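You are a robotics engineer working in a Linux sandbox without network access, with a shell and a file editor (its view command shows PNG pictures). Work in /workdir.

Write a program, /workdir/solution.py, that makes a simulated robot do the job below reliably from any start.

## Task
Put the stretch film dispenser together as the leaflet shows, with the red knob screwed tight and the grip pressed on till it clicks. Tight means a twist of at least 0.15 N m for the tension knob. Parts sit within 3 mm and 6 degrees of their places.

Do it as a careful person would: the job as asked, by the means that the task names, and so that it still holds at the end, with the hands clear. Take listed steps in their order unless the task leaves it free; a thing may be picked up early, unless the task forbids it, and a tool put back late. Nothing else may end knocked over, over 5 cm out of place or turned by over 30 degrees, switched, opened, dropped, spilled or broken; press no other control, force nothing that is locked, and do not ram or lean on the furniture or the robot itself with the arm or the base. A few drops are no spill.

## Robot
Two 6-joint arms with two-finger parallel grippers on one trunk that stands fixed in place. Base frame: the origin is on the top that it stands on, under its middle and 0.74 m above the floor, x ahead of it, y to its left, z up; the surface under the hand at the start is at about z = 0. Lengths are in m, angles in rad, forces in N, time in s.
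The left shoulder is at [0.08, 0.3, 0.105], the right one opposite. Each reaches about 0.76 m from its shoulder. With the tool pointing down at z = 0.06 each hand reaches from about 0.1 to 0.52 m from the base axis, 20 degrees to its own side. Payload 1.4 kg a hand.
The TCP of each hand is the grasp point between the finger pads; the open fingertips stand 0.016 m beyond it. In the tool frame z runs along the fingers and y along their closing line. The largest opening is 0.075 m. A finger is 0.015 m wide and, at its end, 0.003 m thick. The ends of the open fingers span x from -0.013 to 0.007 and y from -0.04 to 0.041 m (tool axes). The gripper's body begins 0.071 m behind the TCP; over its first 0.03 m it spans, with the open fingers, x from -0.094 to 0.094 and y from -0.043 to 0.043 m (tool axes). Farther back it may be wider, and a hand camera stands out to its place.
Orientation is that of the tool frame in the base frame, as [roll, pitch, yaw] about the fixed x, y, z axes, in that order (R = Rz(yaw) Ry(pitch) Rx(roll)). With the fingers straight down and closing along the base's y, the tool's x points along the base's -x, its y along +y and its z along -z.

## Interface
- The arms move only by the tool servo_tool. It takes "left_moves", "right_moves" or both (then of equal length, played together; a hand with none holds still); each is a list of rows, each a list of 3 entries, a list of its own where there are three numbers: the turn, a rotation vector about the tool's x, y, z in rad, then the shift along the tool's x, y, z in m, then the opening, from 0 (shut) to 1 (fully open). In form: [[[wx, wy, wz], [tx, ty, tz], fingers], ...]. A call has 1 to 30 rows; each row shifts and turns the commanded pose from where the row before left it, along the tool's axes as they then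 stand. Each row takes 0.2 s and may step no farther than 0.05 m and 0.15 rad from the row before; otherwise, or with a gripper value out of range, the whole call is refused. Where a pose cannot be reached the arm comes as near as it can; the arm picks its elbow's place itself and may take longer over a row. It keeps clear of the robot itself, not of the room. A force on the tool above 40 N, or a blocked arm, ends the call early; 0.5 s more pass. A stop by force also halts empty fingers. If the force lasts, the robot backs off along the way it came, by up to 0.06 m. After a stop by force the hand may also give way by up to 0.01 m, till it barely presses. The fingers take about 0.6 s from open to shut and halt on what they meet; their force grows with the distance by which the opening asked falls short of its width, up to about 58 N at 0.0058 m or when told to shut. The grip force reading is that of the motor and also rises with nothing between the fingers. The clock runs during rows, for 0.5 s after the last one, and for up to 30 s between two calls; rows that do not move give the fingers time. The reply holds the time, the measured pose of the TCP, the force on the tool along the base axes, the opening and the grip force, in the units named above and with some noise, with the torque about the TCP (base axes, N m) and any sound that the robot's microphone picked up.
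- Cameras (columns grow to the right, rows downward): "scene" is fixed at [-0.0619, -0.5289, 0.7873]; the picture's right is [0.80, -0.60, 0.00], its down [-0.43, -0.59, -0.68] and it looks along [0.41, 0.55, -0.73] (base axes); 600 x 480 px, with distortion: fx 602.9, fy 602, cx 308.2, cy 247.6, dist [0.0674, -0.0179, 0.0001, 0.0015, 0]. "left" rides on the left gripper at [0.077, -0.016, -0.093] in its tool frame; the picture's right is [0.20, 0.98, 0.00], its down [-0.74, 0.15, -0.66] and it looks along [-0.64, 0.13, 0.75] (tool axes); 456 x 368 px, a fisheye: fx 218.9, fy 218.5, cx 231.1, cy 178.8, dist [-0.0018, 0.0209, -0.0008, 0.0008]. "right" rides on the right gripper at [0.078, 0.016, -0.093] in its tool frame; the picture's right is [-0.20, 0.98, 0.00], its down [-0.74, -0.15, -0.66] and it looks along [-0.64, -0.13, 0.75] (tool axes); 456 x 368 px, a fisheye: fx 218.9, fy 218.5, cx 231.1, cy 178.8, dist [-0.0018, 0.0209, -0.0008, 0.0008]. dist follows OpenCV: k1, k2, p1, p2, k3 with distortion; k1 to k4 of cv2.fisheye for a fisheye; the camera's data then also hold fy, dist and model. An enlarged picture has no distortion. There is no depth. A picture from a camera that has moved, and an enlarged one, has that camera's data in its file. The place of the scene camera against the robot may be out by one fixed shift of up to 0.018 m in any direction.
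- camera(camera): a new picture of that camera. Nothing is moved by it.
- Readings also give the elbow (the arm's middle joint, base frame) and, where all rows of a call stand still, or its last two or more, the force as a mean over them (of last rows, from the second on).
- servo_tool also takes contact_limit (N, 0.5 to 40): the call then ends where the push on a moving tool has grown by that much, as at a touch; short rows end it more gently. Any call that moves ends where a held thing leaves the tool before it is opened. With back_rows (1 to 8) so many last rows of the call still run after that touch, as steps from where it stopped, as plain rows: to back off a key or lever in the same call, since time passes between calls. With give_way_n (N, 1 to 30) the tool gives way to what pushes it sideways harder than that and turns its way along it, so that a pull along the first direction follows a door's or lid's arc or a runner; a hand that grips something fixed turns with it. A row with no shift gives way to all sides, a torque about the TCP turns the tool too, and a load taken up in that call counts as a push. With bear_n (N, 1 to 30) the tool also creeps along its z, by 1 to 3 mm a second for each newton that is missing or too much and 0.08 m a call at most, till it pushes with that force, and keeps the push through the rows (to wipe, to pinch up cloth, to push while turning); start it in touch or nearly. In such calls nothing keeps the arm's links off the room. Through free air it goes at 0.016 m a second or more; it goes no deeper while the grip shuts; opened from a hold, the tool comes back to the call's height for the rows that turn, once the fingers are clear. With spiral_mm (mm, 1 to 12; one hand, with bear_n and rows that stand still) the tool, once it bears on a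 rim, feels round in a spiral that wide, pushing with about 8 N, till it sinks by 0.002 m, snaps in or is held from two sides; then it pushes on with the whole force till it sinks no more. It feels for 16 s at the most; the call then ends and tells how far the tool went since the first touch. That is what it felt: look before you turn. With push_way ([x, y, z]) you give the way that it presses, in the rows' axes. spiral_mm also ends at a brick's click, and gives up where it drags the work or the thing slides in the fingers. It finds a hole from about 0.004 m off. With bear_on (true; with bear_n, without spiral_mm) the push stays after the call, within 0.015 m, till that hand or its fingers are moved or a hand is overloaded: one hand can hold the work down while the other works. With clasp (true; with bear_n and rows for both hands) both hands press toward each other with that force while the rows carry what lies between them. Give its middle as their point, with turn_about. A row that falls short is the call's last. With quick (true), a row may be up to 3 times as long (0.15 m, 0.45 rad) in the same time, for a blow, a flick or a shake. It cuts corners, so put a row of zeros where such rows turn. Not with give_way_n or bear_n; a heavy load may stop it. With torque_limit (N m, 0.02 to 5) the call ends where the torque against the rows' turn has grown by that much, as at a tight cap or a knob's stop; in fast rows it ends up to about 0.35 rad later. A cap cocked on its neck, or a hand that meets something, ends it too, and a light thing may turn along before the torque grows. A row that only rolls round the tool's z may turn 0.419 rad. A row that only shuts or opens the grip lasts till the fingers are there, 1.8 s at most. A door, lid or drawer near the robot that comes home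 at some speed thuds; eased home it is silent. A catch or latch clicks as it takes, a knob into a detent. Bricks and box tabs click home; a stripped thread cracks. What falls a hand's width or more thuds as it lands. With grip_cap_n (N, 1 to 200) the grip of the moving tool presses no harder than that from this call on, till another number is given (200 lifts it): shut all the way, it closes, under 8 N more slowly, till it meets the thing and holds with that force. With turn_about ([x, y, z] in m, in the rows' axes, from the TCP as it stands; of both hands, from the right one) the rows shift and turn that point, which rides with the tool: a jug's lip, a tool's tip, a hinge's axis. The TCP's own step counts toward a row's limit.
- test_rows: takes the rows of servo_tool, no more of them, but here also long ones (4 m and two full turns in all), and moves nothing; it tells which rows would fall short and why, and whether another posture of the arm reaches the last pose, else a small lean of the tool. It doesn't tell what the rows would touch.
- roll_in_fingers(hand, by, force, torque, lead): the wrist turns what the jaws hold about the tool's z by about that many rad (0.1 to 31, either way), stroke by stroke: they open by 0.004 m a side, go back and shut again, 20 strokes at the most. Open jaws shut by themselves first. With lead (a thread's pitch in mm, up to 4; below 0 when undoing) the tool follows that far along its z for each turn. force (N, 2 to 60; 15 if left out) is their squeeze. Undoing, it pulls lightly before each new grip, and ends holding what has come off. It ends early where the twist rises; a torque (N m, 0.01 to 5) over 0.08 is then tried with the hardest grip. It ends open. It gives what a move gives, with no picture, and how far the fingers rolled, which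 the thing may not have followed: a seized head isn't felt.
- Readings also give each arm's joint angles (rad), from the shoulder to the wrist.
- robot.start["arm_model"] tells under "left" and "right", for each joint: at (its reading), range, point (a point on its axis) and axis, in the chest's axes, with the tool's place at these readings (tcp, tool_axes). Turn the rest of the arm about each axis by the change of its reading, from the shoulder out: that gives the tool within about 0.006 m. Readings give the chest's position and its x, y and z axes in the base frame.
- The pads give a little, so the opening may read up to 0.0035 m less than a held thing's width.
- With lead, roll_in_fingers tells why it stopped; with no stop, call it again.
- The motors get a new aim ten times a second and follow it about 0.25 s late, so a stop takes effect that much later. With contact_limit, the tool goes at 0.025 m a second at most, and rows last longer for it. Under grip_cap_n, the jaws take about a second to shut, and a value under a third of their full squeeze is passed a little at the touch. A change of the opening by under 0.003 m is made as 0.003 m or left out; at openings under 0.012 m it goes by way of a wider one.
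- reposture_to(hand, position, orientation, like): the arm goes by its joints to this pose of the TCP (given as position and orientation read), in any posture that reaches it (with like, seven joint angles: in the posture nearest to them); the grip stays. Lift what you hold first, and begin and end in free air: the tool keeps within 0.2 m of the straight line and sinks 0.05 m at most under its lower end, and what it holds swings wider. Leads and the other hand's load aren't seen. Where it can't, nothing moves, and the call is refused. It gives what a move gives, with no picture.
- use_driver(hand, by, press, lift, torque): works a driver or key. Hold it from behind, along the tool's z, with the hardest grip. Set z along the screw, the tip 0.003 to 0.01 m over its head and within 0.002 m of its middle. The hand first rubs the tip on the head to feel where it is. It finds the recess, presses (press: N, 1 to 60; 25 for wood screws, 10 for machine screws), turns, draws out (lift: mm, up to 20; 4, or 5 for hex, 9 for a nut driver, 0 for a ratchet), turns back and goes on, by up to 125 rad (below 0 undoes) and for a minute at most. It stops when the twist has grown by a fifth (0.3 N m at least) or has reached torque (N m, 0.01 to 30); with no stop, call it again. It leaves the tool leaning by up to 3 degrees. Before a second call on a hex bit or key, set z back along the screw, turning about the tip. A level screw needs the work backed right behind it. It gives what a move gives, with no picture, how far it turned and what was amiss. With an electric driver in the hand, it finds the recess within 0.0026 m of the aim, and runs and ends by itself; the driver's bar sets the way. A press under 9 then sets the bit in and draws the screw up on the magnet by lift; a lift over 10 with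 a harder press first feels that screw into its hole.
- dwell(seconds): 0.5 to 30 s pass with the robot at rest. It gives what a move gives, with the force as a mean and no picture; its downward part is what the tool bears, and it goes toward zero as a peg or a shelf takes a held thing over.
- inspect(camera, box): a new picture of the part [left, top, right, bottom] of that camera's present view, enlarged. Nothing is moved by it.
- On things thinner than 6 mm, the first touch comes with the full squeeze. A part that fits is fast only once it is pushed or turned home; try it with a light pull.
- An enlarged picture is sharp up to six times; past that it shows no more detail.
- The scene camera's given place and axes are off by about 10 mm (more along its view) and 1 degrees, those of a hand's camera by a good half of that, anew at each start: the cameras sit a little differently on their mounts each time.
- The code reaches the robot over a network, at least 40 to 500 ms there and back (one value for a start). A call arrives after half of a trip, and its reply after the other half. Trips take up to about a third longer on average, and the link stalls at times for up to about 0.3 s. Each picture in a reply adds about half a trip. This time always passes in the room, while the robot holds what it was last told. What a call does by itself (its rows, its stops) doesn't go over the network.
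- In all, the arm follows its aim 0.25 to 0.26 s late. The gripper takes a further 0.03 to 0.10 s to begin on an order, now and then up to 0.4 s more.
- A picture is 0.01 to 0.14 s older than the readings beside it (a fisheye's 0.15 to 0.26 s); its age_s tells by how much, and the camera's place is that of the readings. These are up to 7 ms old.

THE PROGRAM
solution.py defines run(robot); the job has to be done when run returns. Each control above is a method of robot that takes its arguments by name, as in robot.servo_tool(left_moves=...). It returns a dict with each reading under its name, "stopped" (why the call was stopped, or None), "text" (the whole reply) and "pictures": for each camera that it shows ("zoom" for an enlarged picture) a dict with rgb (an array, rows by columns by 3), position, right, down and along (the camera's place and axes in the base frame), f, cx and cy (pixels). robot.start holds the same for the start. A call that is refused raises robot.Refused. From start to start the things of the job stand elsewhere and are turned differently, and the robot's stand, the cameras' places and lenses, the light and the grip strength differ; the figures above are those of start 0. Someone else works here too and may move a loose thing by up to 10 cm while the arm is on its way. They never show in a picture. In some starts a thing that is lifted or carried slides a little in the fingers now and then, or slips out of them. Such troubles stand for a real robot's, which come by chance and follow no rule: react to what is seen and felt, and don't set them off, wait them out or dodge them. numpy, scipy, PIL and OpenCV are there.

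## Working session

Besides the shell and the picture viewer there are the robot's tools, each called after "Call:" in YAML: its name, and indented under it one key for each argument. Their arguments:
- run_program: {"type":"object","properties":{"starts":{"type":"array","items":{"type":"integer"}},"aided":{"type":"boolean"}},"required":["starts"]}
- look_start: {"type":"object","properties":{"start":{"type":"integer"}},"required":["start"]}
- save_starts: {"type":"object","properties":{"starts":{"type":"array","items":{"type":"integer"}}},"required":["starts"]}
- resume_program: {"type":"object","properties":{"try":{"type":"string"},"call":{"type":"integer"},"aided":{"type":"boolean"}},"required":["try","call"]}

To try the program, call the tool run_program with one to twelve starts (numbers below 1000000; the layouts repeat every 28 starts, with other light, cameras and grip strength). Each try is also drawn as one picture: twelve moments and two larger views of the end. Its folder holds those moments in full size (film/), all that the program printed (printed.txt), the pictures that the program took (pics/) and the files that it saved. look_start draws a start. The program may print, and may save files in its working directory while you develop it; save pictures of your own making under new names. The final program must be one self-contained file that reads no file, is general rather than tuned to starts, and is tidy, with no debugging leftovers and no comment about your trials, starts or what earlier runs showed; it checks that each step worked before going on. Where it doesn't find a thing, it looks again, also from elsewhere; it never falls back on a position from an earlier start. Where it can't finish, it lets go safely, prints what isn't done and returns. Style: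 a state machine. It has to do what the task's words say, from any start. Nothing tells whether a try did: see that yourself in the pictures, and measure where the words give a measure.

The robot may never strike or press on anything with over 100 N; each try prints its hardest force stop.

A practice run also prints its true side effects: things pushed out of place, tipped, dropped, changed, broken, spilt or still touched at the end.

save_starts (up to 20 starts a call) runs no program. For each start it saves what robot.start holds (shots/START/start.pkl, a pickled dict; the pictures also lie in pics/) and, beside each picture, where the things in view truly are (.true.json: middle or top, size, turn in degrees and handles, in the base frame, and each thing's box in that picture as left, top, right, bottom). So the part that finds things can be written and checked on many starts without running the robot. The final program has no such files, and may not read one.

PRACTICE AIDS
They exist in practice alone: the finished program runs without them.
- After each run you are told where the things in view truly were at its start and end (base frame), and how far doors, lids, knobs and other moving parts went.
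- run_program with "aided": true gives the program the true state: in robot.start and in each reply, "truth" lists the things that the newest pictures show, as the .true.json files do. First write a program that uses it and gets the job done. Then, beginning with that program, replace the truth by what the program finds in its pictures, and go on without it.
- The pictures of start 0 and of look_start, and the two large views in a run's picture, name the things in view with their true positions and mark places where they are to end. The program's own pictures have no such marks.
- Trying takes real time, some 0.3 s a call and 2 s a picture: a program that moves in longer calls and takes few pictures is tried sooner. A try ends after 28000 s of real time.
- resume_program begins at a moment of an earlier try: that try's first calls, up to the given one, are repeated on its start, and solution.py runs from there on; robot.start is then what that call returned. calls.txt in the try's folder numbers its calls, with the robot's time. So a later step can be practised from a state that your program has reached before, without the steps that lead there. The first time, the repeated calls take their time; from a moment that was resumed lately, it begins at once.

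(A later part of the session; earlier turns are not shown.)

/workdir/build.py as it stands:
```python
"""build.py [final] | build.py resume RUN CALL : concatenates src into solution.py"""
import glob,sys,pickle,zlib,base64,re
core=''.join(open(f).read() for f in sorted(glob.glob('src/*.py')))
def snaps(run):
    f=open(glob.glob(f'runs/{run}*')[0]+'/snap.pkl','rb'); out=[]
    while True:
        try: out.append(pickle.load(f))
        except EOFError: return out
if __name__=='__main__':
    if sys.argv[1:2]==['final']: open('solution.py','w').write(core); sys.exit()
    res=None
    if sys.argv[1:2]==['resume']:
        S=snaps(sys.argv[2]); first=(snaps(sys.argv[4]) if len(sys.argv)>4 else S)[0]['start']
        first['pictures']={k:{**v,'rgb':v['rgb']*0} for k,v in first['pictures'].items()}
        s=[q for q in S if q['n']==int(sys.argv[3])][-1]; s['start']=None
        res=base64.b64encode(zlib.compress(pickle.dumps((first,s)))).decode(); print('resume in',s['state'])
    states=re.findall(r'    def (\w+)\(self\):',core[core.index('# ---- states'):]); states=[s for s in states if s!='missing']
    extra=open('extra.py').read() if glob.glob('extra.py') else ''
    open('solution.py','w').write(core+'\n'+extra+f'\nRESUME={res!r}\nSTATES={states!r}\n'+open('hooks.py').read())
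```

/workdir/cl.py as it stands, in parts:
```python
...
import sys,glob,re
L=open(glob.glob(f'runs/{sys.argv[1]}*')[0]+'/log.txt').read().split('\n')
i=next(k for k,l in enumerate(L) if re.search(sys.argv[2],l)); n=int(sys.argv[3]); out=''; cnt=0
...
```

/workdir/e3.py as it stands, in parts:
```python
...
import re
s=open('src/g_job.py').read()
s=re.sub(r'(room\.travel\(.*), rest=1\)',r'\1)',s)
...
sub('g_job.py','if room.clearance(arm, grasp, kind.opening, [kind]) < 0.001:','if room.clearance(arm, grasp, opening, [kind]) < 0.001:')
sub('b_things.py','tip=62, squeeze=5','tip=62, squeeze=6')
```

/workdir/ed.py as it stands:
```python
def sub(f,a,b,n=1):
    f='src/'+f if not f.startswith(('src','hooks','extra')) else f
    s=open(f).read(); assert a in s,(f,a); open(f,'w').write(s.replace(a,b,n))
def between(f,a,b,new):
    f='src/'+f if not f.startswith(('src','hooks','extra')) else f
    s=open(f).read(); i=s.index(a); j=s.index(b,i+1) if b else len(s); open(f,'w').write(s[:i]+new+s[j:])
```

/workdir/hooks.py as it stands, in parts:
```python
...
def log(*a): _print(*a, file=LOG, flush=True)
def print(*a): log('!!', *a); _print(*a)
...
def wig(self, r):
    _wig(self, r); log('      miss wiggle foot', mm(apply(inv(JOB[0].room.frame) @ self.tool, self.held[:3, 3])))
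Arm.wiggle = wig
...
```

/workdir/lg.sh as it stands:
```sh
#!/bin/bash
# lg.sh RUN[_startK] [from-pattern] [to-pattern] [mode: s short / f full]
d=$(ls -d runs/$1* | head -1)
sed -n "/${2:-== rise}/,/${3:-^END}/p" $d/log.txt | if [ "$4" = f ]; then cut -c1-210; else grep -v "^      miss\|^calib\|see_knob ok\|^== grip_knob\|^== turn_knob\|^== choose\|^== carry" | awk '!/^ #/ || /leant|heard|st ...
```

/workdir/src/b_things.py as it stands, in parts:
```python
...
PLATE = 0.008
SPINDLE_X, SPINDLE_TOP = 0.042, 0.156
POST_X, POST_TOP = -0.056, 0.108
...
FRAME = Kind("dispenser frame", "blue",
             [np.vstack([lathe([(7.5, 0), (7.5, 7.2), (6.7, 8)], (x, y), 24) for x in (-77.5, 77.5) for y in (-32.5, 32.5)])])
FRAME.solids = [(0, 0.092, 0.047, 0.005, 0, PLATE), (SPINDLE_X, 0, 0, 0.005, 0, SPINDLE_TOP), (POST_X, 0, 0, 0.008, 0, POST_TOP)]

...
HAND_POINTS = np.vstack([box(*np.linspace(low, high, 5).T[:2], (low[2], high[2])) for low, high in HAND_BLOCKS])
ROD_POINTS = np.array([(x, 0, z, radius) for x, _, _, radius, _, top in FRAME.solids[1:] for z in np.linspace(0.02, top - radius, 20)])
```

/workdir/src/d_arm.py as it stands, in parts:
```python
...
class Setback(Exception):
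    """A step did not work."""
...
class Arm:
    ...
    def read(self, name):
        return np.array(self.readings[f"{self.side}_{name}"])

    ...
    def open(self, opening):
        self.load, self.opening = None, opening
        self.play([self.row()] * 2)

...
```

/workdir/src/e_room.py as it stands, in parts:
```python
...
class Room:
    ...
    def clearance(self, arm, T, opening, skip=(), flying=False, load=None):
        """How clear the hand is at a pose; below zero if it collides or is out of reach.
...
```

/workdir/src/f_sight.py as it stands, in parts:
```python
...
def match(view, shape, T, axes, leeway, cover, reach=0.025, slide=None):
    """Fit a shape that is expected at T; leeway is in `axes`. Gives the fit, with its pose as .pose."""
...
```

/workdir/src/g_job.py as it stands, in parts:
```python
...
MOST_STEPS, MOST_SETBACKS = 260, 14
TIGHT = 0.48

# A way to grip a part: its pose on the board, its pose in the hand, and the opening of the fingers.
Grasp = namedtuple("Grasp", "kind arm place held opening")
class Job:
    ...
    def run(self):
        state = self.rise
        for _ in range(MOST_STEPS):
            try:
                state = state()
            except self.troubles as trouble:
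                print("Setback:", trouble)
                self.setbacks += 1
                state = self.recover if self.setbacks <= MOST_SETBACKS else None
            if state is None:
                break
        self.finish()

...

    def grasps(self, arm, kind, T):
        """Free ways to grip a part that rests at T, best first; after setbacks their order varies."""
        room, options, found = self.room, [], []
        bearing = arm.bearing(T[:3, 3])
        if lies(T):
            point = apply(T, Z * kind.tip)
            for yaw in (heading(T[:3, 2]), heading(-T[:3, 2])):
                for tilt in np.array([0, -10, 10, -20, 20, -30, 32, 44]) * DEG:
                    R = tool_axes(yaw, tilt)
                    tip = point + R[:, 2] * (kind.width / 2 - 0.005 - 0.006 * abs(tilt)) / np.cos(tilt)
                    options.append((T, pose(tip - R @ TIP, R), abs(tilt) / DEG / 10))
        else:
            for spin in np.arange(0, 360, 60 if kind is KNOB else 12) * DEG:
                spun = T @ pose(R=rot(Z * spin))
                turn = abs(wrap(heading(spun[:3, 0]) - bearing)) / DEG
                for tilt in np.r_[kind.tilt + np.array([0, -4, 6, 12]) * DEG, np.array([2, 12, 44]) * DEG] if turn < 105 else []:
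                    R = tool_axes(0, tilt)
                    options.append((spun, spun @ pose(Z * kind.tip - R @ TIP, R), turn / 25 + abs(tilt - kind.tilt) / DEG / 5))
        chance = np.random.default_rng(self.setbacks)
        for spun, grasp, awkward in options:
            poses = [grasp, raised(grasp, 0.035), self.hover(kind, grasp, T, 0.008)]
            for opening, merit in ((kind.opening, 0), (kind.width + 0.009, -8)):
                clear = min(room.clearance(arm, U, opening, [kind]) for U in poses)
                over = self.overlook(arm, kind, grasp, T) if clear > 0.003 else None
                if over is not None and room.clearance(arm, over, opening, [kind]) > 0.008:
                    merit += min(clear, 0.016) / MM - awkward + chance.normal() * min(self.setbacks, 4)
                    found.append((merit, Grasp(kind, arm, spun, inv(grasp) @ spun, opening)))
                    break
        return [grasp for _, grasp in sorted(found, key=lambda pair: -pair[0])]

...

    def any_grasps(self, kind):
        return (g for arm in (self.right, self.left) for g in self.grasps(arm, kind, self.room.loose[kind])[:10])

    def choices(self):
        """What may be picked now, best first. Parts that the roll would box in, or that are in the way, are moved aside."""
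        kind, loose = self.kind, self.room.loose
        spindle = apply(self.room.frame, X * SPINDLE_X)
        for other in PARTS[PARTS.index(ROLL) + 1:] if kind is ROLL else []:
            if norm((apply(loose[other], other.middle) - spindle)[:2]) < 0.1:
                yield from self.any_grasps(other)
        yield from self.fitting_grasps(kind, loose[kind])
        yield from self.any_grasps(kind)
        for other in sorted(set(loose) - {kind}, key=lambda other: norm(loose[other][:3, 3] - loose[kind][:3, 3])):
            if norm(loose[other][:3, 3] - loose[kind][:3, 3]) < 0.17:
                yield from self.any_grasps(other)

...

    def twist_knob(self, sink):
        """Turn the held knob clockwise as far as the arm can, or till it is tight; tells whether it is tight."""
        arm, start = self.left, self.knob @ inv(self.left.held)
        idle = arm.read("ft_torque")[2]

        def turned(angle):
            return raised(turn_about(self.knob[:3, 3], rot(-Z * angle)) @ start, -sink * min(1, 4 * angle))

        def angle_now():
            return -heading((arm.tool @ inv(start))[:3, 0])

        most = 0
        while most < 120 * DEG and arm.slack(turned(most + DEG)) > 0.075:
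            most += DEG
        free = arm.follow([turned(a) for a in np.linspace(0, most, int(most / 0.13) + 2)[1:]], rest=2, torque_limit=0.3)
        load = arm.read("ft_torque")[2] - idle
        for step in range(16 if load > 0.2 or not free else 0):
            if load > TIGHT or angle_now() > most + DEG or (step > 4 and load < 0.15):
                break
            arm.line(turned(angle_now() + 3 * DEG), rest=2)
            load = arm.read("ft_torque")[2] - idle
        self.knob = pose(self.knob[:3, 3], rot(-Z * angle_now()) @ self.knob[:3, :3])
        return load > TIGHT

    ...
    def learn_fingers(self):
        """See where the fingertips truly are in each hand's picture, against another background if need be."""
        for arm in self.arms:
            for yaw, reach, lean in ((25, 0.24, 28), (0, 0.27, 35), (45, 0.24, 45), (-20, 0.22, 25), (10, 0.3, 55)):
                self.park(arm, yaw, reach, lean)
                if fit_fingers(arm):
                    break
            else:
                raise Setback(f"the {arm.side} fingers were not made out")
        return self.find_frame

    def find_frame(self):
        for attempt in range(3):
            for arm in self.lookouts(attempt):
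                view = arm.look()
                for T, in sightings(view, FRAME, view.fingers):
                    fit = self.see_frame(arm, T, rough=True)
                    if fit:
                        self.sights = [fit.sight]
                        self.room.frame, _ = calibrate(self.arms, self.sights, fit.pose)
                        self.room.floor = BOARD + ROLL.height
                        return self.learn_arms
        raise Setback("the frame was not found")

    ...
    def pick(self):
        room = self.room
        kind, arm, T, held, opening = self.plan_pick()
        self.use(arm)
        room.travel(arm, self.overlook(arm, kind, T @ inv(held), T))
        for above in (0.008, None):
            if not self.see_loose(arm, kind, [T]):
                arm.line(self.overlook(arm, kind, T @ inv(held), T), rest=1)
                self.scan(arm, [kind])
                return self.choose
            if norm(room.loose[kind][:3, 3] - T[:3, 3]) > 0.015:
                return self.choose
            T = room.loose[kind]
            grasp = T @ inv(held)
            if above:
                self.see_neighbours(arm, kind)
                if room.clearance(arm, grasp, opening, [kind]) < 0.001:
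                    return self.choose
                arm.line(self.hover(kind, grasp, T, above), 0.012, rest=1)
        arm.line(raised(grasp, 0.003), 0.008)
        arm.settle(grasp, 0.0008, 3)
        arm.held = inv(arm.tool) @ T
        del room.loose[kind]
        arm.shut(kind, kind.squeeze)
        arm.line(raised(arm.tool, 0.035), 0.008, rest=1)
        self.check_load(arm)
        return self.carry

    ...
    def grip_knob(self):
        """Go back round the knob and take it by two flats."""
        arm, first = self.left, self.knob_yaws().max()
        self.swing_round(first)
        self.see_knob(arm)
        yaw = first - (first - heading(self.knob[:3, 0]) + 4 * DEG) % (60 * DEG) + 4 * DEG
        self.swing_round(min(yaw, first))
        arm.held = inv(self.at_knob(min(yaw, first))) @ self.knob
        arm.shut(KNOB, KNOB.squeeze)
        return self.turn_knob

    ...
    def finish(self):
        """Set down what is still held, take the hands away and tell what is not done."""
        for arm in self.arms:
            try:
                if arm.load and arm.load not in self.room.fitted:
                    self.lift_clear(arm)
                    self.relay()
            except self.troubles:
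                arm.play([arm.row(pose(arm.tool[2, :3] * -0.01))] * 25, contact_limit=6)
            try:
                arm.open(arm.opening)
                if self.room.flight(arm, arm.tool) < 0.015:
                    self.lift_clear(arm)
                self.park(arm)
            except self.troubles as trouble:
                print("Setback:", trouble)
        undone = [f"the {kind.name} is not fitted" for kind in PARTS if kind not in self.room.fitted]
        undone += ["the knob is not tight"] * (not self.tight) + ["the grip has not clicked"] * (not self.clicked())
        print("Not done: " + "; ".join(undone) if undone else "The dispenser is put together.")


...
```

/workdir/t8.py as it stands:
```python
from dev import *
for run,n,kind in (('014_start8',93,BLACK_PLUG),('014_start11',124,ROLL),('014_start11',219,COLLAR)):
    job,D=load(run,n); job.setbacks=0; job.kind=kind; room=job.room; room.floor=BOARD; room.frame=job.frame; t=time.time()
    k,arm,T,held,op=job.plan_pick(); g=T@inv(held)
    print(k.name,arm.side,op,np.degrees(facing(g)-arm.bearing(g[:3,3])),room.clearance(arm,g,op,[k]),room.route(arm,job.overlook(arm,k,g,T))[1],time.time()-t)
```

View /workdir/v/a.png

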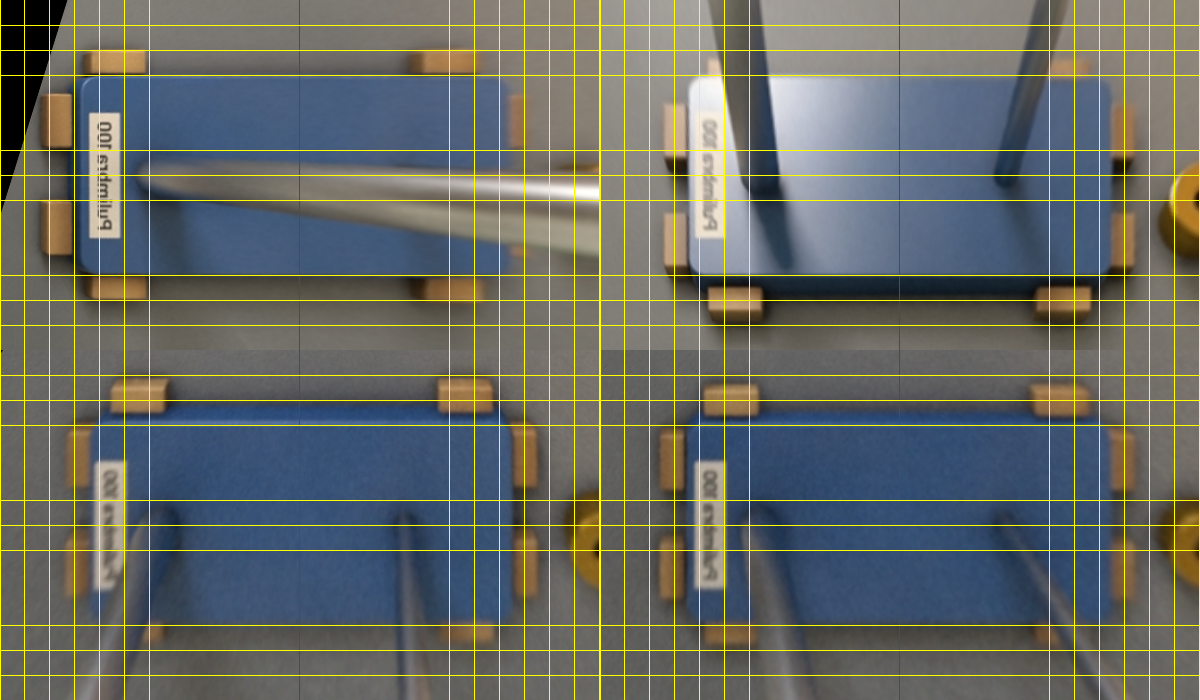

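```bash
cd /workdir && cat > e4.py <<'E'
from ed import *
sub('b_things.py','FRAME.solids = [(0, 0.092, 0.047, 0.005, 0, PLATE), (SPINDLE_X, 0, 0, 0.005, 0, SPINDLE_TOP), (POST_X, 0, 0, 0.008, 0, POST_TOP)]',
'''RODS = [(SPINDLE_X, 0, 0, 0.005, 0, SPINDLE_TOP), (POST_X, 0, 0, 0.008, 0, POST_TOP)]
STOPS = (0, 0.0895, 0.044, 0.005, 0, 0.0055)
FRAME.solids = [(0, 0.08, 0.035, 0.005, 0, PLATE), STOPS] + RODS''')
sub('b_things.py','FRAME.solids[1:]','RODS')
sub('g_job.py','def grasps(self, arm, kind, T):','def grasps(self, arm, kind, T, least=0.003):')
sub('g_job.py','"""Free ways to grip a part that rests at T, best first;','"""Ways to grip a part that rests at T with at least this much room, best first;')
sub('g_job.py','if clear > 0.003 else None','if clear > least else None')
sub('g_job.py','''    def any_grasps(self, kind):
        return (g for arm in (self.right, self.left) for g in self.grasps(arm, kind, self.room.loose[kind])[:10])
''','''    def any_grasps(self, kind, *rooms):
        return (g for least in rooms for arm in (self.right, self.left) for g in self.grasps(arm, kind, self.room.loose[kind], least)[:10])
''')
sub('g_job.py','''< 0.1:
                yield from self.any_grasps(other)''','''< 0.1:
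                yield from self.any_grasps(other, 0.003, *TIGHT_ROOMS)''')
sub('g_job.py','yield from self.any_grasps(kind)','yield from self.any_grasps(kind, 0.003)')
sub('g_job.py','''                yield from self.any_grasps(other)
''','''                yield from self.any_grasps(other, 0.003)
        yield from self.any_grasps(kind, *TIGHT_ROOMS)
''')
sub('g_job.py','TIGHT = 0.48\n','TIGHT = 0.48\nTIGHT_ROOMS = (0.0, -0.003, -0.006)\n')
sub('g_job.py','''                if room.clearance(arm, grasp, opening, [kind]) < 0.001:
                    return self.choose
''','''                if room.clearance(arm, grasp, opening, [kind]) < 0:
                    raise Setback(f"there is too little room round the {kind.name}")
''')
E
python3 e4.py; python3 t8.py; timeout 550 python3 plan_rand.py 120
```

```text
black core plug left 0.075 -93.7038734913541 0.0064541051360127 -0.0018164473250254429 2.111553907394409
thrust collar left 0.039 -1.254438580369568 0.00413207172928257 -0.002999999999999999 1.4947304725646973
thrust collar right 0.039 59.2451269013796 0.0006411320950723109 -0.0021285270010555617 2.98830246925354
0 of 120
```

```bash
cd /workdir && python3 build.py && cat > sm.py <<'E'
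"""summary of runs: sm.py RUN"""
import sys,glob,re
for d in sorted(glob.glob(f'runs/{sys.argv[1]}*'),key=lambda d:int(d.split('start')[1])):
    L=open(d+'/log.txt').read().split('\n'); out=[]; st=''; n=0; strokes=0; tr=[]
    for l in L:
        m=re.match(r'== (\w+) (.*?) ?(left|right)? call (\d+)',l)
        if m:
            st=m[1]; k=m[2].split()[0][:3] if m[2].strip() else ''
            if st=='turn_knob': strokes+=1
            elif st in ('pick','relay','survey','press','recover'): out.append({'pick':k,'relay':'>','survey':'S','press':'P','recover':'R'}[st]+(f'@{m[4]}' if st in('pick','survey') else ''))
        elif l.startswith('!!') and 'put together' not in l: out.append('['+l[3:].replace('Setback: ','')[:60]+']')
        elif 'wiggle foot' in l: out.append('w')
        elif ' retrace<enter' in l: out.append('AGAIN')
        elif 'Traceback' in l: out.append('TRACEBACK')
        elif 'heard' in l: out.append(re.search(r'#\d+',l)[0]+re.search(r'heard: ([^\']*)',l)[1])
        elif ' NO ' in l and st not in ('survey','find_frame','learn_arms'): out.append('no:'+l.split()[0])
        elif re.match(r' #\d+',l) and re.search(r'stop|reach|blocked|left the',l.split(' w ')[-1]) and 'twist_knob' not in l: out.append('STOP'+l.split()[0])
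    print(d[5:],' '.join(out),'| strokes',strokes,L[-2][:30])
E
```

```text
(no output)
```

Call:
run_program:
  starts: [8,11,1,2,3,5,6,7]
  aided: true

```text
start 8: the program ran to its end; ended at 942 s after 566 calls; force stops 0; side effects: none; picture: runs/017_start8/film.png
truly, at the start (base frame, m): brake disc middle [0.413, 0.074, 0.017], turned 141.0 degrees; black core plug middle [0.388, 0.493, 0.026], turned -75.0 degrees; stretch film roll middle [0.369, 0.415, 0.062], turned 180.0 degrees; orange core plug middle [0.446, -0.097, 0.027], turned -105.0 degrees; thrust collar middle [0.45, -0.022, 0.017], turned 115.0 degrees; tension knob middle [0.393, -0.265, 0.025], turned 89.0 degrees; rubber grip middle [0.303, -0.253, 0.029], turned -1.0 degrees; orange t-shirt middle [0.597, -0.247, 0.04], its own corners (two of the hem, then the upper outer ends) [[0.553, -0.254, 0.006], [0.598, -0.255, 0.005], [0.652, -0.325, 0.005], [0.584, -0.137, 0.005]], the middle of its top edge [0.644, -0.232, 0.006], 19% lying open; white clothes tub middle [0.599, -0.24, 0.038], turned -90.0 degrees; dispenser frame middle [0.325, 0.215, 0.09], turned -180.0 degrees; grey work board middle [0.325, 0.15, 0.009], turned -90.0 degrees; bundle of card pads middle [0.606, 0.67, 0.014], turned -87.0 degrees
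truly, at the end (base frame, m): brake disc middle [0.367, 0.215, 0.024], turned 156.0 degrees; black core plug middle [0.367, 0.215, 0.042], turned -34.0 degrees; stretch film roll middle [0.368, 0.215, 0.085], turned 133.0 degrees; orange core plug middle [0.367, 0.215, 0.129], turned -111.0 degrees; thrust collar middle [0.367, 0.214, 0.148], turned -179.0 degrees; tension knob middle [0.367, 0.215, 0.165], turned 174.0 degrees; rubber grip middle [0.269, 0.216, 0.075], turned -151.0 degrees; dispenser frame middle [0.325, 0.215, 0.09], turned 179.0 degrees; grey work board middle [0.325, 0.15, 0.009], turned -90.0 degrees; leaflet middle [0.599, 0.18, 0.133], turned -90.0 degrees; orange t-shirt middle [0.597, -0.247, 0.04], its own corners (two of the hem, then the upper outer ends) [[0.553, -0.254, 0.006], [0.598, -0.255, 0.005], [0.652, -0.325, 0.005], [0.584, -0.137, 0.005]], the middle of its top edge [0.644, -0.232, 0.006], 19% lying open
Setback: the rubber grip sticks on its rod
Setback: the rubber grip sticks on its rod
Setback: the rubber grip sticks on its rod
The dispenser is put together.

start 11: the program ran to its end; ended at 1109 s after 600 calls; force stops 0; side effects: none; picture: runs/017_start11/film.png
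truly, at the start (base frame, m): brake disc middle [0.305, 0.2, 0.017], turned -90.0 degrees; black core plug middle [0.397, 0.371, 0.026], turned 155.0 degrees; stretch film roll middle [0.415, 0.268, 0.062], turned -90.0 degrees; orange core plug middle [0.453, -0.273, 0.027], turned -23.0 degrees; thrust collar middle [0.448, 0.075, 0.017], turned 33.0 degrees; tension knob middle [0.363, -0.245, 0.025], turned 177.0 degrees; rubber grip middle [0.403, -0.367, 0.029], turned -133.0 degrees; orange t-shirt middle [0.604, -0.391, 0.04], its own corners (two of the hem, then the upper outer ends) [[0.56, -0.397, 0.006], [0.605, -0.399, 0.005], [0.658, -0.469, 0.005], [0.591, -0.281, 0.005]], the middle of its top edge [0.65, -0.376, 0.006], 19% lying open; white clothes tub middle [0.606, -0.384, 0.038], turned -90.0 degrees; dispenser frame middle [0.325, 0.065, 0.09], turned -180.0 degrees; grey work board middle [0.325, 0.0, 0.009], turned -90.0 degrees; bundle of card pads middle [0.606, 0.52, 0.014], turned -87.0 degrees; leaflet middle [0.599, 0.03, 0.133], turned -90.0 degrees
truly, at the end (base frame, m): black core plug middle [0.367, 0.065, 0.042], turned 133.0 degrees; stretch film roll middle [0.368, 0.065, 0.085], turned -116.0 degrees; orange core plug middle [0.367, 0.064, 0.129], turned 73.0 degrees; thrust collar middle [0.368, 0.065, 0.148], turned 7.0 degrees; tension knob middle [0.367, 0.065, 0.165], turned 161.0 degrees; rubber grip middle [0.269, 0.065, 0.075], turned 128.0 degrees; orange t-shirt middle [0.604, -0.391, 0.04], its own corners (two of the hem, then the upper outer ends) [[0.56, -0.397, 0.006], [0.605, -0.399, 0.005], [0.658, -0.469, 0.005], [0.591, -0.281, 0.005]], the middle of its top edge [0.65, -0.376, 0.006], 19% lying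 open; dispenser frame middle [0.325, 0.065, 0.09], turned 180.0 degrees; white clothes tub middle [0.606, -0.384, 0.038], turned -90.0 degrees; bundle of card pads middle [0.606, 0.52, 0.014], turned -87.0 degrees
Setback: there is too little room round the orange core plug
Setback: there is no free way for the right arm
Setback: there is no free way for the right arm
Setback: there is no free way for the right arm
Setback: there is no free way for the right arm
Setback: there is no free way for the right arm
Setback: there is no free way for the right arm
Setback: there is no free way for the right arm
Setback: there is no free way for the right arm
Setback: there is no free way for the right arm
Setback: there is no free way for the right arm
The dispenser is put together.

start 1: the program ran to its end; ended at 2167 s after 1557 calls; force stops 0; side effects: none; picture: runs/017_start1/film.png
truly, at the start (base frame, m): brake disc middle [0.448, 0.207, 0.017], turned -178.0 degrees; black core plug middle [0.381, 0.43, 0.026], turned -124.0 degrees; stretch film roll middle [0.425, 0.32, 0.062], turned 7.0 degrees; orange core plug middle [0.459, -0.227, 0.027], turned 0.0 degrees; thrust collar middle [0.461, -0.022, 0.017], turned -99.0 degrees; tension knob middle [0.295, -0.28, 0.025], turned 61.0 degrees; rubber grip middle [0.445, -0.493, 0.017], turned -94.0 degrees; orange t-shirt middle [0.602, -0.355, 0.04], its own corners (two of the hem, then the upper outer ends) [[0.558, -0.361, 0.006], [0.603, -0.363, 0.005], [0.657, -0.433, 0.005], [0.589, -0.245, 0.005]], the middle of its top edge [0.649, -0.34, 0.006], 19% lying open; white clothes tub middle [0.604, -0.348, 0.038], turned -90.0 degrees; grey work board middle [0.325, 0.05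, 0.009], turned -90.0 degrees; bundle of card pads middle [0.606, 0.57, 0.014], turned -87.0 degrees; dispenser frame middle [0.325, 0.115, 0.09], turned -180.0 degrees; leaflet middle [0.599, 0.08, 0.133], turned -90.0 degrees
truly, at the end (base frame, m): black core plug middle [0.368, 0.114, 0.042], turned 176.0 degrees; stretch film roll middle [0.368, 0.114, 0.085], turned -29.0 degrees; orange core plug middle [0.368, 0.114, 0.129], turned 79.0 degrees; tension knob middle [0.367, 0.114, 0.165], turned 37.0 degrees; rubber grip middle [0.445, -0.493, 0.017], turned -94.0 degrees; dispenser frame middle [0.325, 0.115, 0.09], turned 179.0 degrees; orange t-shirt middle [0.602, -0.355, 0.04], its own corners (two of the hem, then the upper outer ends) [[0.558, -0.361, 0.006], [0.603, -0.363, 0.005], [0.657, -0.433, 0.005], [0.589, -0.245, 0.005]], the middle of its top edge [0.649, -0.34, 0.006], 19% lying open; white clothes tub middle [0.604, -0.348, 0.038], turned -90.0 degrees; grey work board middle [0.325, 0.05, 0.009], turned -90.0 degrees; bundle of card pads middle [0.606, 0.57, 0.014], turned -87.0 degrees
Not done: the rubber grip is not fitted; the grip has not clicked

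start 2: the program ran to its end; ended at 974 s after 499 calls; force stops 0; side effects: none; picture: runs/017_start2/film.png
truly, at the start (base frame, m): brake disc middle [0.305, 0.25, 0.017], turned -90.0 degrees; black core plug middle [0.325, 0.35, 0.026], turned -90.0 degrees; stretch film roll middle [0.407, 0.324, 0.062], turned 111.0 degrees; orange core plug middle [0.429, -0.313, 0.027], turned 120.0 degrees; thrust collar middle [0.444, 0.025, 0.017], turned 176.0 degrees; tension knob middle [0.337, -0.356, 0.025], turned -52.0 degrees; rubber grip middle [0.322, -0.19, 0.029], turned 50.0 degrees; dispenser frame middle [0.325, 0.115, 0.09], turned -180.0 degrees; orange t-shirt middle [0.597, -0.347, 0.04], its own corners (two of the hem, then the upper outer ends) [[0.553, -0.354, 0.006], [0.598, -0.355, 0.005], [0.652, -0.425, 0.005], [0.584, -0.237, 0.005]], the middle of its top edge [0.644, -0.332, 0.006], 19% lying open; white clothes tub middle [0.599, -0.34, 0.038], turned -90.0 degrees; grey work board middle [0.325, 0.05, 0.009], turned -90.0 degrees; leaflet middle [0.599, 0.08, 0.133], turned -90.0 degrees; bundle of card pads middle [0.606, 0.57, 0.014], turned -87.0 degrees
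truly, at the end (base frame, m): brake disc middle [0.368, 0.114, 0.024], turned -172.0 degrees; black core plug middle [0.368, 0.114, 0.042], turned -106.0 degrees; stretch film roll middle [0.368, 0.114, 0.085], turned 65.0 degrees; orange core plug middle [0.368, 0.114, 0.129], turned -166.0 degrees; thrust collar middle [0.368, 0.114, 0.148], turned 156.0 degrees; tension knob middle [0.368, 0.114, 0.165], turned -25.0 degrees; rubber grip middle [0.27, 0.116, 0.075], turned -75.0 degrees; dispenser frame middle [0.326, 0.115, 0.09], turned 179.0 degrees; orange t-shirt middle [0.597, -0.347, 0.04], its own corners (two of the hem, then the upper outer ends) [[0.553, -0.354, 0.006], [0.598, -0.355, 0.005], [0.652, -0.425, 0.005], [0.584, -0.237, 0.005]], the middle of its top edge [0.644, -0.332, 0.006], 19% lying open; white clothes tub middle [0.599, -0.34, 0.038], turned -90.0 degrees; grey work board middle [0.325, 0.05, 0.009], turned -90.0 degrees; bundle of card pads middle [0.606, 0.57, 0.014], turned -87.0 degrees
The dispenser is put together.

start 3: the program ran to its end; ended at 939 s after 538 calls; force stops 0; side effects: none; picture: runs/017_start3/film.png
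truly, at the start (base frame, m): brake disc middle [0.377, 0.196, 0.017], turned 172.0 degrees; black core plug middle [0.37, 0.416, 0.026], turned 169.0 degrees; stretch film roll middle [0.404, 0.308, 0.062], turned 161.0 degrees; orange core plug middle [0.455, -0.195, 0.027], turned -23.0 degrees; thrust collar middle [0.384, 0.021, 0.017], turned 50.0 degrees; tension knob middle [0.3, -0.23, 0.025], turned 77.0 degrees; rubber grip middle [0.382, -0.256, 0.029], turned 5.0 degrees; dispenser frame middle [0.325, 0.115, 0.09], turned -180.0 degrees; grey work board middle [0.325, 0.05, 0.009], turned -90.0 degrees; orange t-shirt middle [0.597, -0.347, 0.04], its own corners (two of the hem, then the upper outer ends) [[0.553, -0.354, 0.006], [0.598, -0.355, 0.005], [0.652, -0.425, 0.005], [0.584, -0.237, 0.005]], the middle of its top edge [0.644, -0.332, 0.006], 19% lying open; white clothes tub middle [0.599, -0.34, 0.038], turned -90.0 degrees; leaflet middle [0.599, 0.075, 0.133], turned -90.0 degrees; bundle of card pads middle [0.606, 0.57, 0.014], turned -87.0 degrees
truly, at the end (base frame, m): black core plug middle [0.368, 0.116, 0.042], turned 110.0 degrees; stretch film roll middle [0.368, 0.115, 0.085], turned 131.0 degrees; orange core plug middle [0.368, 0.115, 0.129], turned -19.0 degrees; thrust collar middle [0.367, 0.116, 0.148], turned 42.0 degrees; tension knob middle [0.367, 0.115, 0.165], turned 40.0 degrees; rubber grip middle [0.269, 0.116, 0.075], turned -144.0 degrees; dispenser frame middle [0.325, 0.116, 0.09], turned 180.0 degrees; orange t-shirt middle [0.597, -0.347, 0.04], its own corners (two of the hem, then the upper outer ends) [[0.553, -0.354, 0.006], [0.598, -0.355, 0.005], [0.652, -0.425, 0.005], [0.584, -0.237, 0.005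]], the middle of its top edge [0.644, -0.332, 0.006], 19% lying open; grey work board middle [0.325, 0.05, 0.009], turned -90.0 degrees; white clothes tub middle [0.599, -0.34, 0.038], turned -90.0 degrees; bundle of card pads middle [0.606, 0.57, 0.014], turned -87.0 degrees
Setback: there is too little room round the orange core plug
The dispenser is put together.

start 5: the program ran to its end; ended at 916 s after 512 calls; force stops 0; side effects: none; picture: runs/017_start5/film.png
truly, at the start (base frame, m): brake disc middle [0.443, -0.049, 0.017], turned -60.0 degrees; black core plug middle [0.369, 0.392, 0.026], turned -171.0 degrees; stretch film roll middle [0.44, 0.288, 0.062], turned 167.0 degrees; orange core plug middle [0.421, -0.285, 0.027], turned -78.0 degrees; thrust collar middle [0.355, 0.018, 0.017], turned -39.0 degrees; tension knob middle [0.453, -0.206, 0.025], turned 154.0 degrees; rubber grip middle [0.3, -0.328, 0.029], turned -45.0 degrees; dispenser frame middle [0.325, 0.115, 0.09], turned -180.0 degrees; orange t-shirt middle [0.597, -0.347, 0.04], its own corners (two of the hem, then the upper outer ends) [[0.553, -0.354, 0.006], [0.598, -0.355, 0.005], [0.652, -0.425, 0.005], [0.584, -0.237, 0.005]], the middle of its top edge [0.644, -0.332, 0.006], 19% lying open; white clothes tub middle [0.599, -0.34, 0.038], turned -90.0 degrees; grey work board middle [0.325, 0.05, 0.009], turned -90.0 degrees; leaflet middle [0.599, 0.08, 0.133], turned -90.0 degrees; bundle of card pads middle [0.606, 0.57, 0.014], turned -87.0 degrees
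truly, at the end (base frame, m): black core plug middle [0.367, 0.115, 0.042], turned 138.0 degrees; stretch film roll middle [0.367, 0.115, 0.085], turned 136.0 degrees; orange core plug middle [0.367, 0.115, 0.129], turned -32.0 degrees; thrust collar middle [0.368, 0.114, 0.148], turned -23.0 degrees; tension knob middle [0.367, 0.115, 0.165], turned 159.0 degrees; rubber grip middle [0.269, 0.116, 0.075], turned -163.0 degrees; dispenser frame middle [0.325, 0.115, 0.09], turned 179.0 degrees; orange t-shirt middle [0.597, -0.347, 0.04], its own corners (two of the hem, then the upper outer ends) [[0.553, -0.354, 0.006], [0.598, -0.355, 0.005], [0.652, -0.425, 0.005], [0.584, -0.237, 0.005]], the middle of its top edge [0.644, -0.332, 0.006], 19% lying open; white clothes tub middle [0.599, -0.34, 0.038], turned -90.0 degrees; grey work board middle [0.325, 0.05, 0.009], turned -90.0 degrees
The dispenser is put together.

start 6: the program ran to its end; ended at 1227 s after 822 calls; force stops 0; side effects: none; picture: runs/017_start6/film.png
truly, at the start (base frame, m): brake disc middle [0.453, 0.205, 0.017], turned 83.0 degrees; black core plug middle [0.373, 0.425, 0.026], turned -117.0 degrees; stretch film roll middle [0.442, 0.335, 0.062], turned -123.0 degrees; orange core plug middle [0.433, -0.319, 0.027], turned 161.0 degrees; thrust collar middle [0.404, 0.01, 0.017], turned 111.0 degrees; tension knob middle [0.468, -0.15, 0.025], turned -23.0 degrees; rubber grip middle [0.402, -0.161, 0.029], turned 56.0 degrees; dispenser frame middle [0.325, 0.165, 0.09], turned -180.0 degrees; orange t-shirt middle [0.597, -0.297, 0.04], its own corners (two of the hem, then the upper outer ends) [[0.553, -0.304, 0.006], [0.598, -0.305, 0.005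], [0.652, -0.375, 0.005], [0.584, -0.187, 0.005]], the middle of its top edge [0.644, -0.282, 0.006], 19% lying open; grey work board middle [0.325, 0.1, 0.009], turned -90.0 degrees; white clothes tub middle [0.599, -0.29, 0.038], turned -90.0 degrees; leaflet middle [0.599, 0.13, 0.133], turned -90.0 degrees
truly, at the end (base frame, m): black core plug middle [0.368, 0.165, 0.042], turned -168.0 degrees; stretch film roll middle [0.368, 0.165, 0.085], turned -149.0 degrees; orange core plug middle [0.368, 0.165, 0.129], turned -115.0 degrees; thrust collar middle [0.368, 0.165, 0.148], turned 123.0 degrees; tension knob middle [0.367, 0.164, 0.165], turned -72.0 degrees; rubber grip middle [0.269, 0.166, 0.075], turned -161.0 degrees; dispenser frame middle [0.325, 0.165, 0.09], turned 179.0 degrees; grey work board middle [0.325, 0.1, 0.009], turned -90.0 degrees; orange t-shirt middle [0.597, -0.297, 0.04], its own corners (two of the hem, then the upper outer ends) [[0.553, -0.304, 0.006], [0.598, -0.305, 0.005], [0.652, -0.375, 0.005], [0.584, -0.187, 0.005]], the middle of its top edge [0.644, -0.282, 0.006], 19% lying open; white clothes tub middle [0.599, -0.29, 0.038], turned -90.0 degrees; leaflet middle [0.599, 0.13, 0.133], turned -90.0 degrees
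The dispenser is put together.

start 7: the program ran to its end; ended at 502 s after 336 calls; force stops 0; side effects: none; picture: runs/017_start7/film.png
truly, at the start (base frame, m): brake disc middle [0.305, 0.2, 0.017], turned -90.0 degrees; black core plug middle [0.425, 0.353, 0.026], turned 103.0 degrees; stretch film roll middle [0.402, 0.247, 0.062], turned 158.0 degrees; orange core plug middle [0.381, -0.412, 0.027], turned -98.0 degrees; thrust collar middle [0.456, -0.178, 0.017], turned -113.0 degrees; tension knob middle [0.395, -0.254, 0.025], turned 18.0 degrees; rubber grip middle [0.394, -0.334, 0.029], turned 126.0 degrees; orange t-shirt middle [0.597, -0.397, 0.04], its own corners (two of the hem, then the upper outer ends) [[0.553, -0.404, 0.006], [0.598, -0.405, 0.005], [0.652, -0.475, 0.005], [0.584, -0.287, 0.005]], the middle of its top edge [0.644, -0.382, 0.006], 19% lying open; white clothes tub middle [0.599, -0.39, 0.038], turned -90.0 degrees; dispenser frame middle [0.325, 0.065, 0.09], turned -180.0 degrees; grey work board middle [0.325, 0.0, 0.009], turned -90.0 degrees; bundle of card pads middle [0.606, 0.52, 0.014], turned -87.0 degrees; leaflet middle [0.599, 0.03, 0.133], turned -90.0 degrees
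truly, at the end (base frame, m): black core plug middle [0.367, 0.065, 0.042], turned 75.0 degrees; stretch film roll middle [0.368, 0.065, 0.085], turned 124.0 degrees; orange core plug middle [0.368, 0.065, 0.129], turned -37.0 degrees; thrust collar middle [0.368, 0.065, 0.148], turned -121.0 degrees; tension knob middle [0.391, -0.243, 0.025], turned 21.0 degrees; rubber grip middle [0.41, -0.324, 0.028], turned 38.0 degrees; orange t-shirt middle [0.597, -0.397, 0.04], its own corners (two of the hem, then the upper outer ends) [[0.553, -0.404, 0.006], [0.598, -0.405, 0.005], [0.652, -0.475, 0.005], [0.584, -0.287, 0.005]], the middle of its top edge [0.644, -0.382, 0.006], 19% lying open; white clothes tub middle [0.599, -0.39, 0.038], turned -90.0 degrees; dispenser frame middle [0.325, 0.065, 0.09], turned -180.0 degrees; bundle of card pads middle [0.606, 0.52, 0.014], turned -87.0 degrees
Setback: the thrust collar is not in the hand
Setback: the tension knob does not sit well in the hand
Setback: a pose is out of reach
Setback: a pose is out of reach
Setback: a pose is out of reach
Setback: a pose is out of reach
Setback: a pose is out of reach
Setback: a pose is out of reach
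Setback: a pose is out of reach
Setback: a pose is out of reach
Setback: a pose is out of reach
Setback: a pose is out of reach
Setback: a pose is out of reach
Setback: a pose is out of reach
Setback: a pose is out of reach
Not done: the tension knob is not fitted; the rubber grip is not fitted; the knob is not tight; the grip has not clicked
```

```bash
cd /workdir; python3 sm.py 017 | cut -c1-900
```

```text
017_start1 S@48 bra@67 bla@104 str@142 ora@193 > ora@211 thr@246 ten@279 no:299_see_from_side AGAIN AGAIN AGAIN AGAIN rub@493 no:496_see_loose no:499_see_loose no:500_see_loose no:501_see_loose S@501 rub@511 no:514_see_loose no:517_see_loose no:518_see_loose no:519_see_loose S@519 rub@528 no:531_see_loose no:534_see_loose no:535_see_loose no:536_see_loose S@536 rub@547 no:550_see_loose no:553_see_loose no:554_see_loose no:555_see_loose S@555 rub@605 no:607_see_loose no:610_see_loose no:611_see_loose no:612_see_loose S@612 rub@622 no:625_see_loose no:628_see_loose no:629_see_loose no:630_see_loose S@630 rub@640 no:643_see_loose no:646_see_loose no:647_see_loose no:648_see_loose S@648 rub@659 no:662_see_loose no:665_see_loose no:666_see_loose no:667_see_loose S@667 rub@678 no:681_see_loose no:684_see_loose no:685_see_loose no:686_see_loose S@686 rub@696 no:699_see_loose no:702_see_loose no
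017_start2 S@38 bra@56 bra@58 bra@60 bla@96 str@133 ora@184 > ora@201 thr@236 ten@268 > ten@285 rub@435 w P #494snap | strokes 18 END calls 499 cpu 77.641745299
017_start3 S@39 bra@64 bla@100 str@139 > str@157 ora@208 ora@211 [there is too little room round the orange core plug] R ora@214 ora@218 > ora@234 thr@276 ten@309 AGAIN rub@478 rub@481 P #531snap | strokes 18 END calls 538 cpu 81.124044367
017_start5 S@39 bra@58 bla@95 str@134 > str@152 ora@203 > ora@221 thr@255 ten@288 > ten@306 rub@456 w P #507snap | strokes 18 END calls 512 cpu 78.563343699
017_start6 S@40 bra@66 bla@102 str@141 ora@192 > ora@211 thr@252 ten@285 ten@288 no:293_see_loose ten@296 no:301_see_loose ten@304 no:309_see_loose ten@312 no:317_see_loose ten@320 no:325_see_loose ten@328 no:333_see_loose ten@336 no:341_see_loose ten@344 no:349_see_loose ten@352 no:357_see_loose ten@360 no:365_see_loose ten@368 no:373_see_loose ten@376 no:381_see_loose ten@384 no:389_see_loose ten@392 no:397_see_loose ten@400 no:405_see_loose ten@408 no:413_see_loose ten@416 no:421_see_loose ten@424 no:429_see_loose ten@432 no:437_see_loose ten@440 no:445_see_loose ten@448 no:453_see_loose ten@456 no:461_see_loose ten@464 no:469_see_loose ten@472 no:477_see_loose ten@480 no:485_see_loose ten@488 no:493_see_loose ten@496 no:501_see_loose ten@504 no:509_see_loose ten@512 no:517_see_loose ten@520 no:525_see_loose ten@528 no:533_see_loose ten@536 no:541_see_loose ten@544 no:549_see_loose te
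017_start7 S@58 bra@77 no:082_see_loose bra@85 bla@121 str@160 ora@210 > ora@229 thr@264 #275thud [the thrust collar is not in the hand] R S@275 thr@280 ten@317 [the tension knob does not sit well in the hand] R [a pose is out of reach] R [a pose is out of reach] R [a pose is out of reach] R [a pose is out of reach] R [a pose is out of reach] R [a pose is out of reach] R [a pose is out of reach] R [a pose is out of reach] R [a pose is out of reach] R [a pose is out of reach] R [a pose is out of reach] R [a pose is out of reach] R [a pose is out of reach] STOP#331 [Not done: the tension knob is not fitted; the rubber grip is] | strokes 0 END calls 336 cpu 51.320867725
017_start8 S@38 bra@57 bla@93 str@133 ora@185 thr@222 ten@256 > ten@275 no:280_see_loose ten@283 rub@436 rub@439 no:458_see_from_side w w [the rubber grip sticks on its rod] R no:480_see_from_side w w w w w [the rubber grip sticks on its rod] R no:504_see_from_side w w w w [the rubber grip sticks on its rod] R no:527_see_from_side w w w w w P #561snap | strokes 18 END calls 566 cpu 78.014518907
017_start11 S@39 bra@56 bla@93 str@132 > str@150 ora@200 [there is too little room round the orange core plug] R ora@204 > ora@220 thr@256 ten@288 AGAIN rub@527 rub@530 no:548_see_frame P [there is no free way for the right arm] R P [there is no free way for the right arm] R P [there is no free way for the right arm] R P [there is no free way for the right arm] R P [there is no free way for the right arm] R P [there is no free way for the right arm] R P [there is no free way for the right arm] R P [there is no free way for the right arm] R P [there is no free way for the right arm] R P [there is no free way for the right arm] R P #593snap | strokes 31 END calls 600 cpu 94.032316576
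```

```bash
cd /workdir && ./lg.sh 017_start7 "== pick thrust collar .* call 264" "^END" f | sed "s/{'[a-z]*': [01]\.[^}]*} //" | grep -v "^      miss" | awk '/== thread/{skip=1} /== pick|== finish/{skip=0} !skip' | cut -c1-200 | head -70
```

```text
== pick thrust collar left call 264 cpu 43
 #265 396.1s r travel<park n16  [ 274.5 -393.2  258.2] F [-0.6, 1.1, -0.4] Tz -0.02 w 0.0731 0.0  
 #266 401.4s l travel<pick n23  [ 451.2 -166.5   83.6] F [-0.9, 2.4, -1.0] Tz -0.01 w 0.0469 0.0  
267_see_loose ok 0.90 n129  left thrust collar [ 473.7 -175.5   13.8] shift [1.4 0.8 1.6] up 1.0 tilt [-0.6  0.6] err [17.6  2.6  1.3] ttilt 0
 #269 404.1s l line<line n5  [ 452.9 -166.2   35.6] F [0.5, -0.7, 0.4] Tz 0.04 w 0.0469 0.1  
270_see_loose ok 0.98 n131  left thrust collar [ 474.3 -175.1   13.8] shift [0.7 0.4 0.1] up 1.0 tilt [-0.5  0.8] err [18.3  3.   1.3] ttilt 0
 #271 405.4s l line<line n2  [ 454.2 -164.2   26.8] F [-3.1, 2.5, 0.0] Tz 0.04 w 0.0469 0.2  
 #272 407.4s l shut<pick n3 {'grip_cap_n': 40} [ 454.4 -163.9   27.2] F [0.5, -0.5, -0.5] Tz -0.03 w 0.0288 37.5  
 #273 409.2s l line<line n6  [ 452.2 -161.1   51.7] F [-0.7, 0.5, -1.4] Tz 0.05 w 0.0288 37.3  
274_see_load ok 0.64 n78  left thrust collar held [-2.6  0.6 26.5] axis [-44.8  -0.2] err [22.6 -3.1  0.4] ttilt 1
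== carry thrust collar left call 274 cpu 45
== pick thrust collar left call 280 cpu 45
 #281 427.4s l travel<pick n26  [ 459.4 -157.7   79. ] F [-0.6, 1.8, -0.3] Tz -0.04 w 0.0471 0.1  
282_see_loose ok 0.94 n135  left thrust collar [ 481.3 -166.2   13.7] shift [0.7 1.4 2.2] up 1.0 tilt [-0.6  0.6] err [16.3  2.8  1.2] ttilt 0
 #284 429.9s l line<line n5  [ 460.1 -162.7   40.2] F [3.3, -4.4, 0.1] Tz 0.05 w 0.0471 0.0  
285_see_loose ok 0.98 n130  left thrust collar [ 481.8 -166.6   14.1] shift [ 0.5 -0.4  0.3] up 1.0 tilt [-0.7  0.6] err [16.7  2.4  1.6] ttilt 0
 #286 431.1s l line<line n2  [ 458.5 -160.9   27. ] F [1.5, -1.6, 0.7] Tz -0.03 w 0.0471 0.1  
 #287 432.2s l line<line n2  [ 459.4 -160.4   26.9] F [0.4, -1.4, 1.5] Tz -0.02 w 0.0471 0.0  
 #288 434.0s l shut<pick n3 {'grip_cap_n': 40} [ 459.6 -160.4   26.8] F [1.7, -2.2, 0.0] Tz -0.01 w 0.029 37.2  
 #289 435.8s l line<line n6  [ 457.5 -158.9   53.7] F [-0.6, 0.2, -0.5] Tz -0.01 w 0.029 37.3  
290_see_load ok 0.70 n84  left thrust collar held [ 0.3  0.6 22.9] axis [-45.8  -0.1] err [20.2  2.   0.6] ttilt 1
== carry thrust collar left call 290 cpu 46
== pick tension knob left call 317 cpu 49
 #318 469.7s r travel<park n16  [ 275.2 -391.4  259. ] F [0.4, 1.5, -0.2] Tz -0.02 w 0.0731 0.0  
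 #319 474.9s l travel<pick n23  [ 390.4 -237.    99.3] F [-1.1, 1.8, -0.5] Tz 0.01 w 0.0598 0.0  
320_see_loose ok 0.91 n160  left tension knob [ 410.9 -252.1   15.8] shift [ 0.1 -0.6  1.6] up 1.0 tilt [-0.   0.5] err [15.9  2.1  3.3] ttilt 0
 #322 477.7s l line<line n5  [ 393.  -242.9   59.1] F [1.5, -1.8, -0.7] Tz -0.01 w 0.0598 0.0  
323_see_loose ok 0.96 n165  left tension knob [ 409.9 -250.5   15.5] shift [-1.1  1.5 -0.3] up 1.0 tilt [-0.2  0.7] err [14.8  3.6  3. ] ttilt 0
 #324 479.8s l line<line n4  [ 392.6 -242.7   47.5] F [1.1, -3.1, 3.5] Tz -0.03 w 0.0598 0.1  
 #325 480.8s l line<line n2  [ 392.6 -242.6   45.5] F [-1.7, 3.4, 4.6] Tz -0.04 w 0.0598 0.1  
 #326 481.8s l line<line n2  [ 392.4 -243.7   44.6] F [1.1, -2.7, 7.8] Tz -0.08 w 0.0598 0.0  
 #327 482.8s l line<line n2  [ 392.4 -243.7   43.1] F [-1.9, 2.7, 8.5] Tz -0.07 w 0.0598 0.0  
 #328 484.6s l shut<pick n3 {'grip_cap_n': 40} [ 393.  -239.    26.2] F [-0.3, -0.3, 5.7] Tz 0.0 w 0.0368 36.1  
 #329 486.4s l line<line n6  [ 385.3 -230.8   29.7] F [-0.8, 2.2, 0.1] Tz 0.03 w 0.0368 37.0  
330_see_load ok 0.16 n29  left tension knob held [16.1  1.4 26.2] axis [-45.7  -0.5] err [ 24.2 -16.2 -14.7] ttilt 6
!! Setback: the tension knob does not sit well in the hand
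== recover tension knob left call 330 cpu 51
!! Setback: a pose is out of reach
== recover tension knob left call 330 cpu 51
!! Setback: a pose is out of reach
== recover tension knob left call 330 cpu 51
!! Setback: a pose is out of reach
== recover tension knob left call 330 cpu 51
!! Setback: a pose is out of reach
== recover tension knob left call 330 cpu 51
!! Setback: a pose is out of reach
== recover tension knob left call 330 cpu 51
!! Setback: a pose is out of reach
== recover tension knob left call 330 cpu 51
!! Setback: a pose is out of reach
== recover tension knob left call 330 cpu 51
!! Setback: a pose is out of reach
== recover tension knob left call 330 cpu 51
!! Setback: a pose is out of reach
== recover tension knob left call 330 cpu 51
!! Setback: a pose is out of reach
== recover tension knob left call 330 cpu 51
!! Setback: a pose is out of reach
== recover tension knob left call 330 cpu 51
!! Setback: a pose is out of reach
== recover tension knob left call 330 cpu 51
!! Setback: a pose is out of reach
== finish tension knob left call 330 cpu 51
 #331 487.9s l finish<<module> n25 {'contact_limit': 6} [ 386.7 -231.    32.7] F [-0.7, 1.6, -0.4] Tz 0.03 w 0.0368 36.4 stopped in row 1 (left hand): the force on the tool changed by as much as was a
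 #332 489.1s l open<finish n2  [ 386.4 -230.9   30.5] F [0.4, -1.2, 0.4] Tz 0.01 w 0.0598 0.1  
 #333 490.9s l line<line n6  [ 385.5 -230.8   70.2] F [0.0, 0.6, -1.2] Tz -0.02 w 0.0598 0.0  
 #334 497.7s l travel<park n30  [422.  300.5 262.2] F [3.0, 0.5, 3.1] Tz 0.01 w 0.0598 0.0  
 #335 500.8s l travel<park n12  [270.8 393.8 258.6] F [1.8, -1.1, 1.4] Tz 0.07 w 0.0598 0.1  
 #336 501.7s r open<finish n2  [ 275.2 -391.5  259.1] F [-0.1, -1.0, 0.1] Tz 0.0 w 0.0731 0.0  
!! Not done: the tension knob is not fitted; the rubber grip is not fitted; the knob is not tight; the grip has not clicked
```

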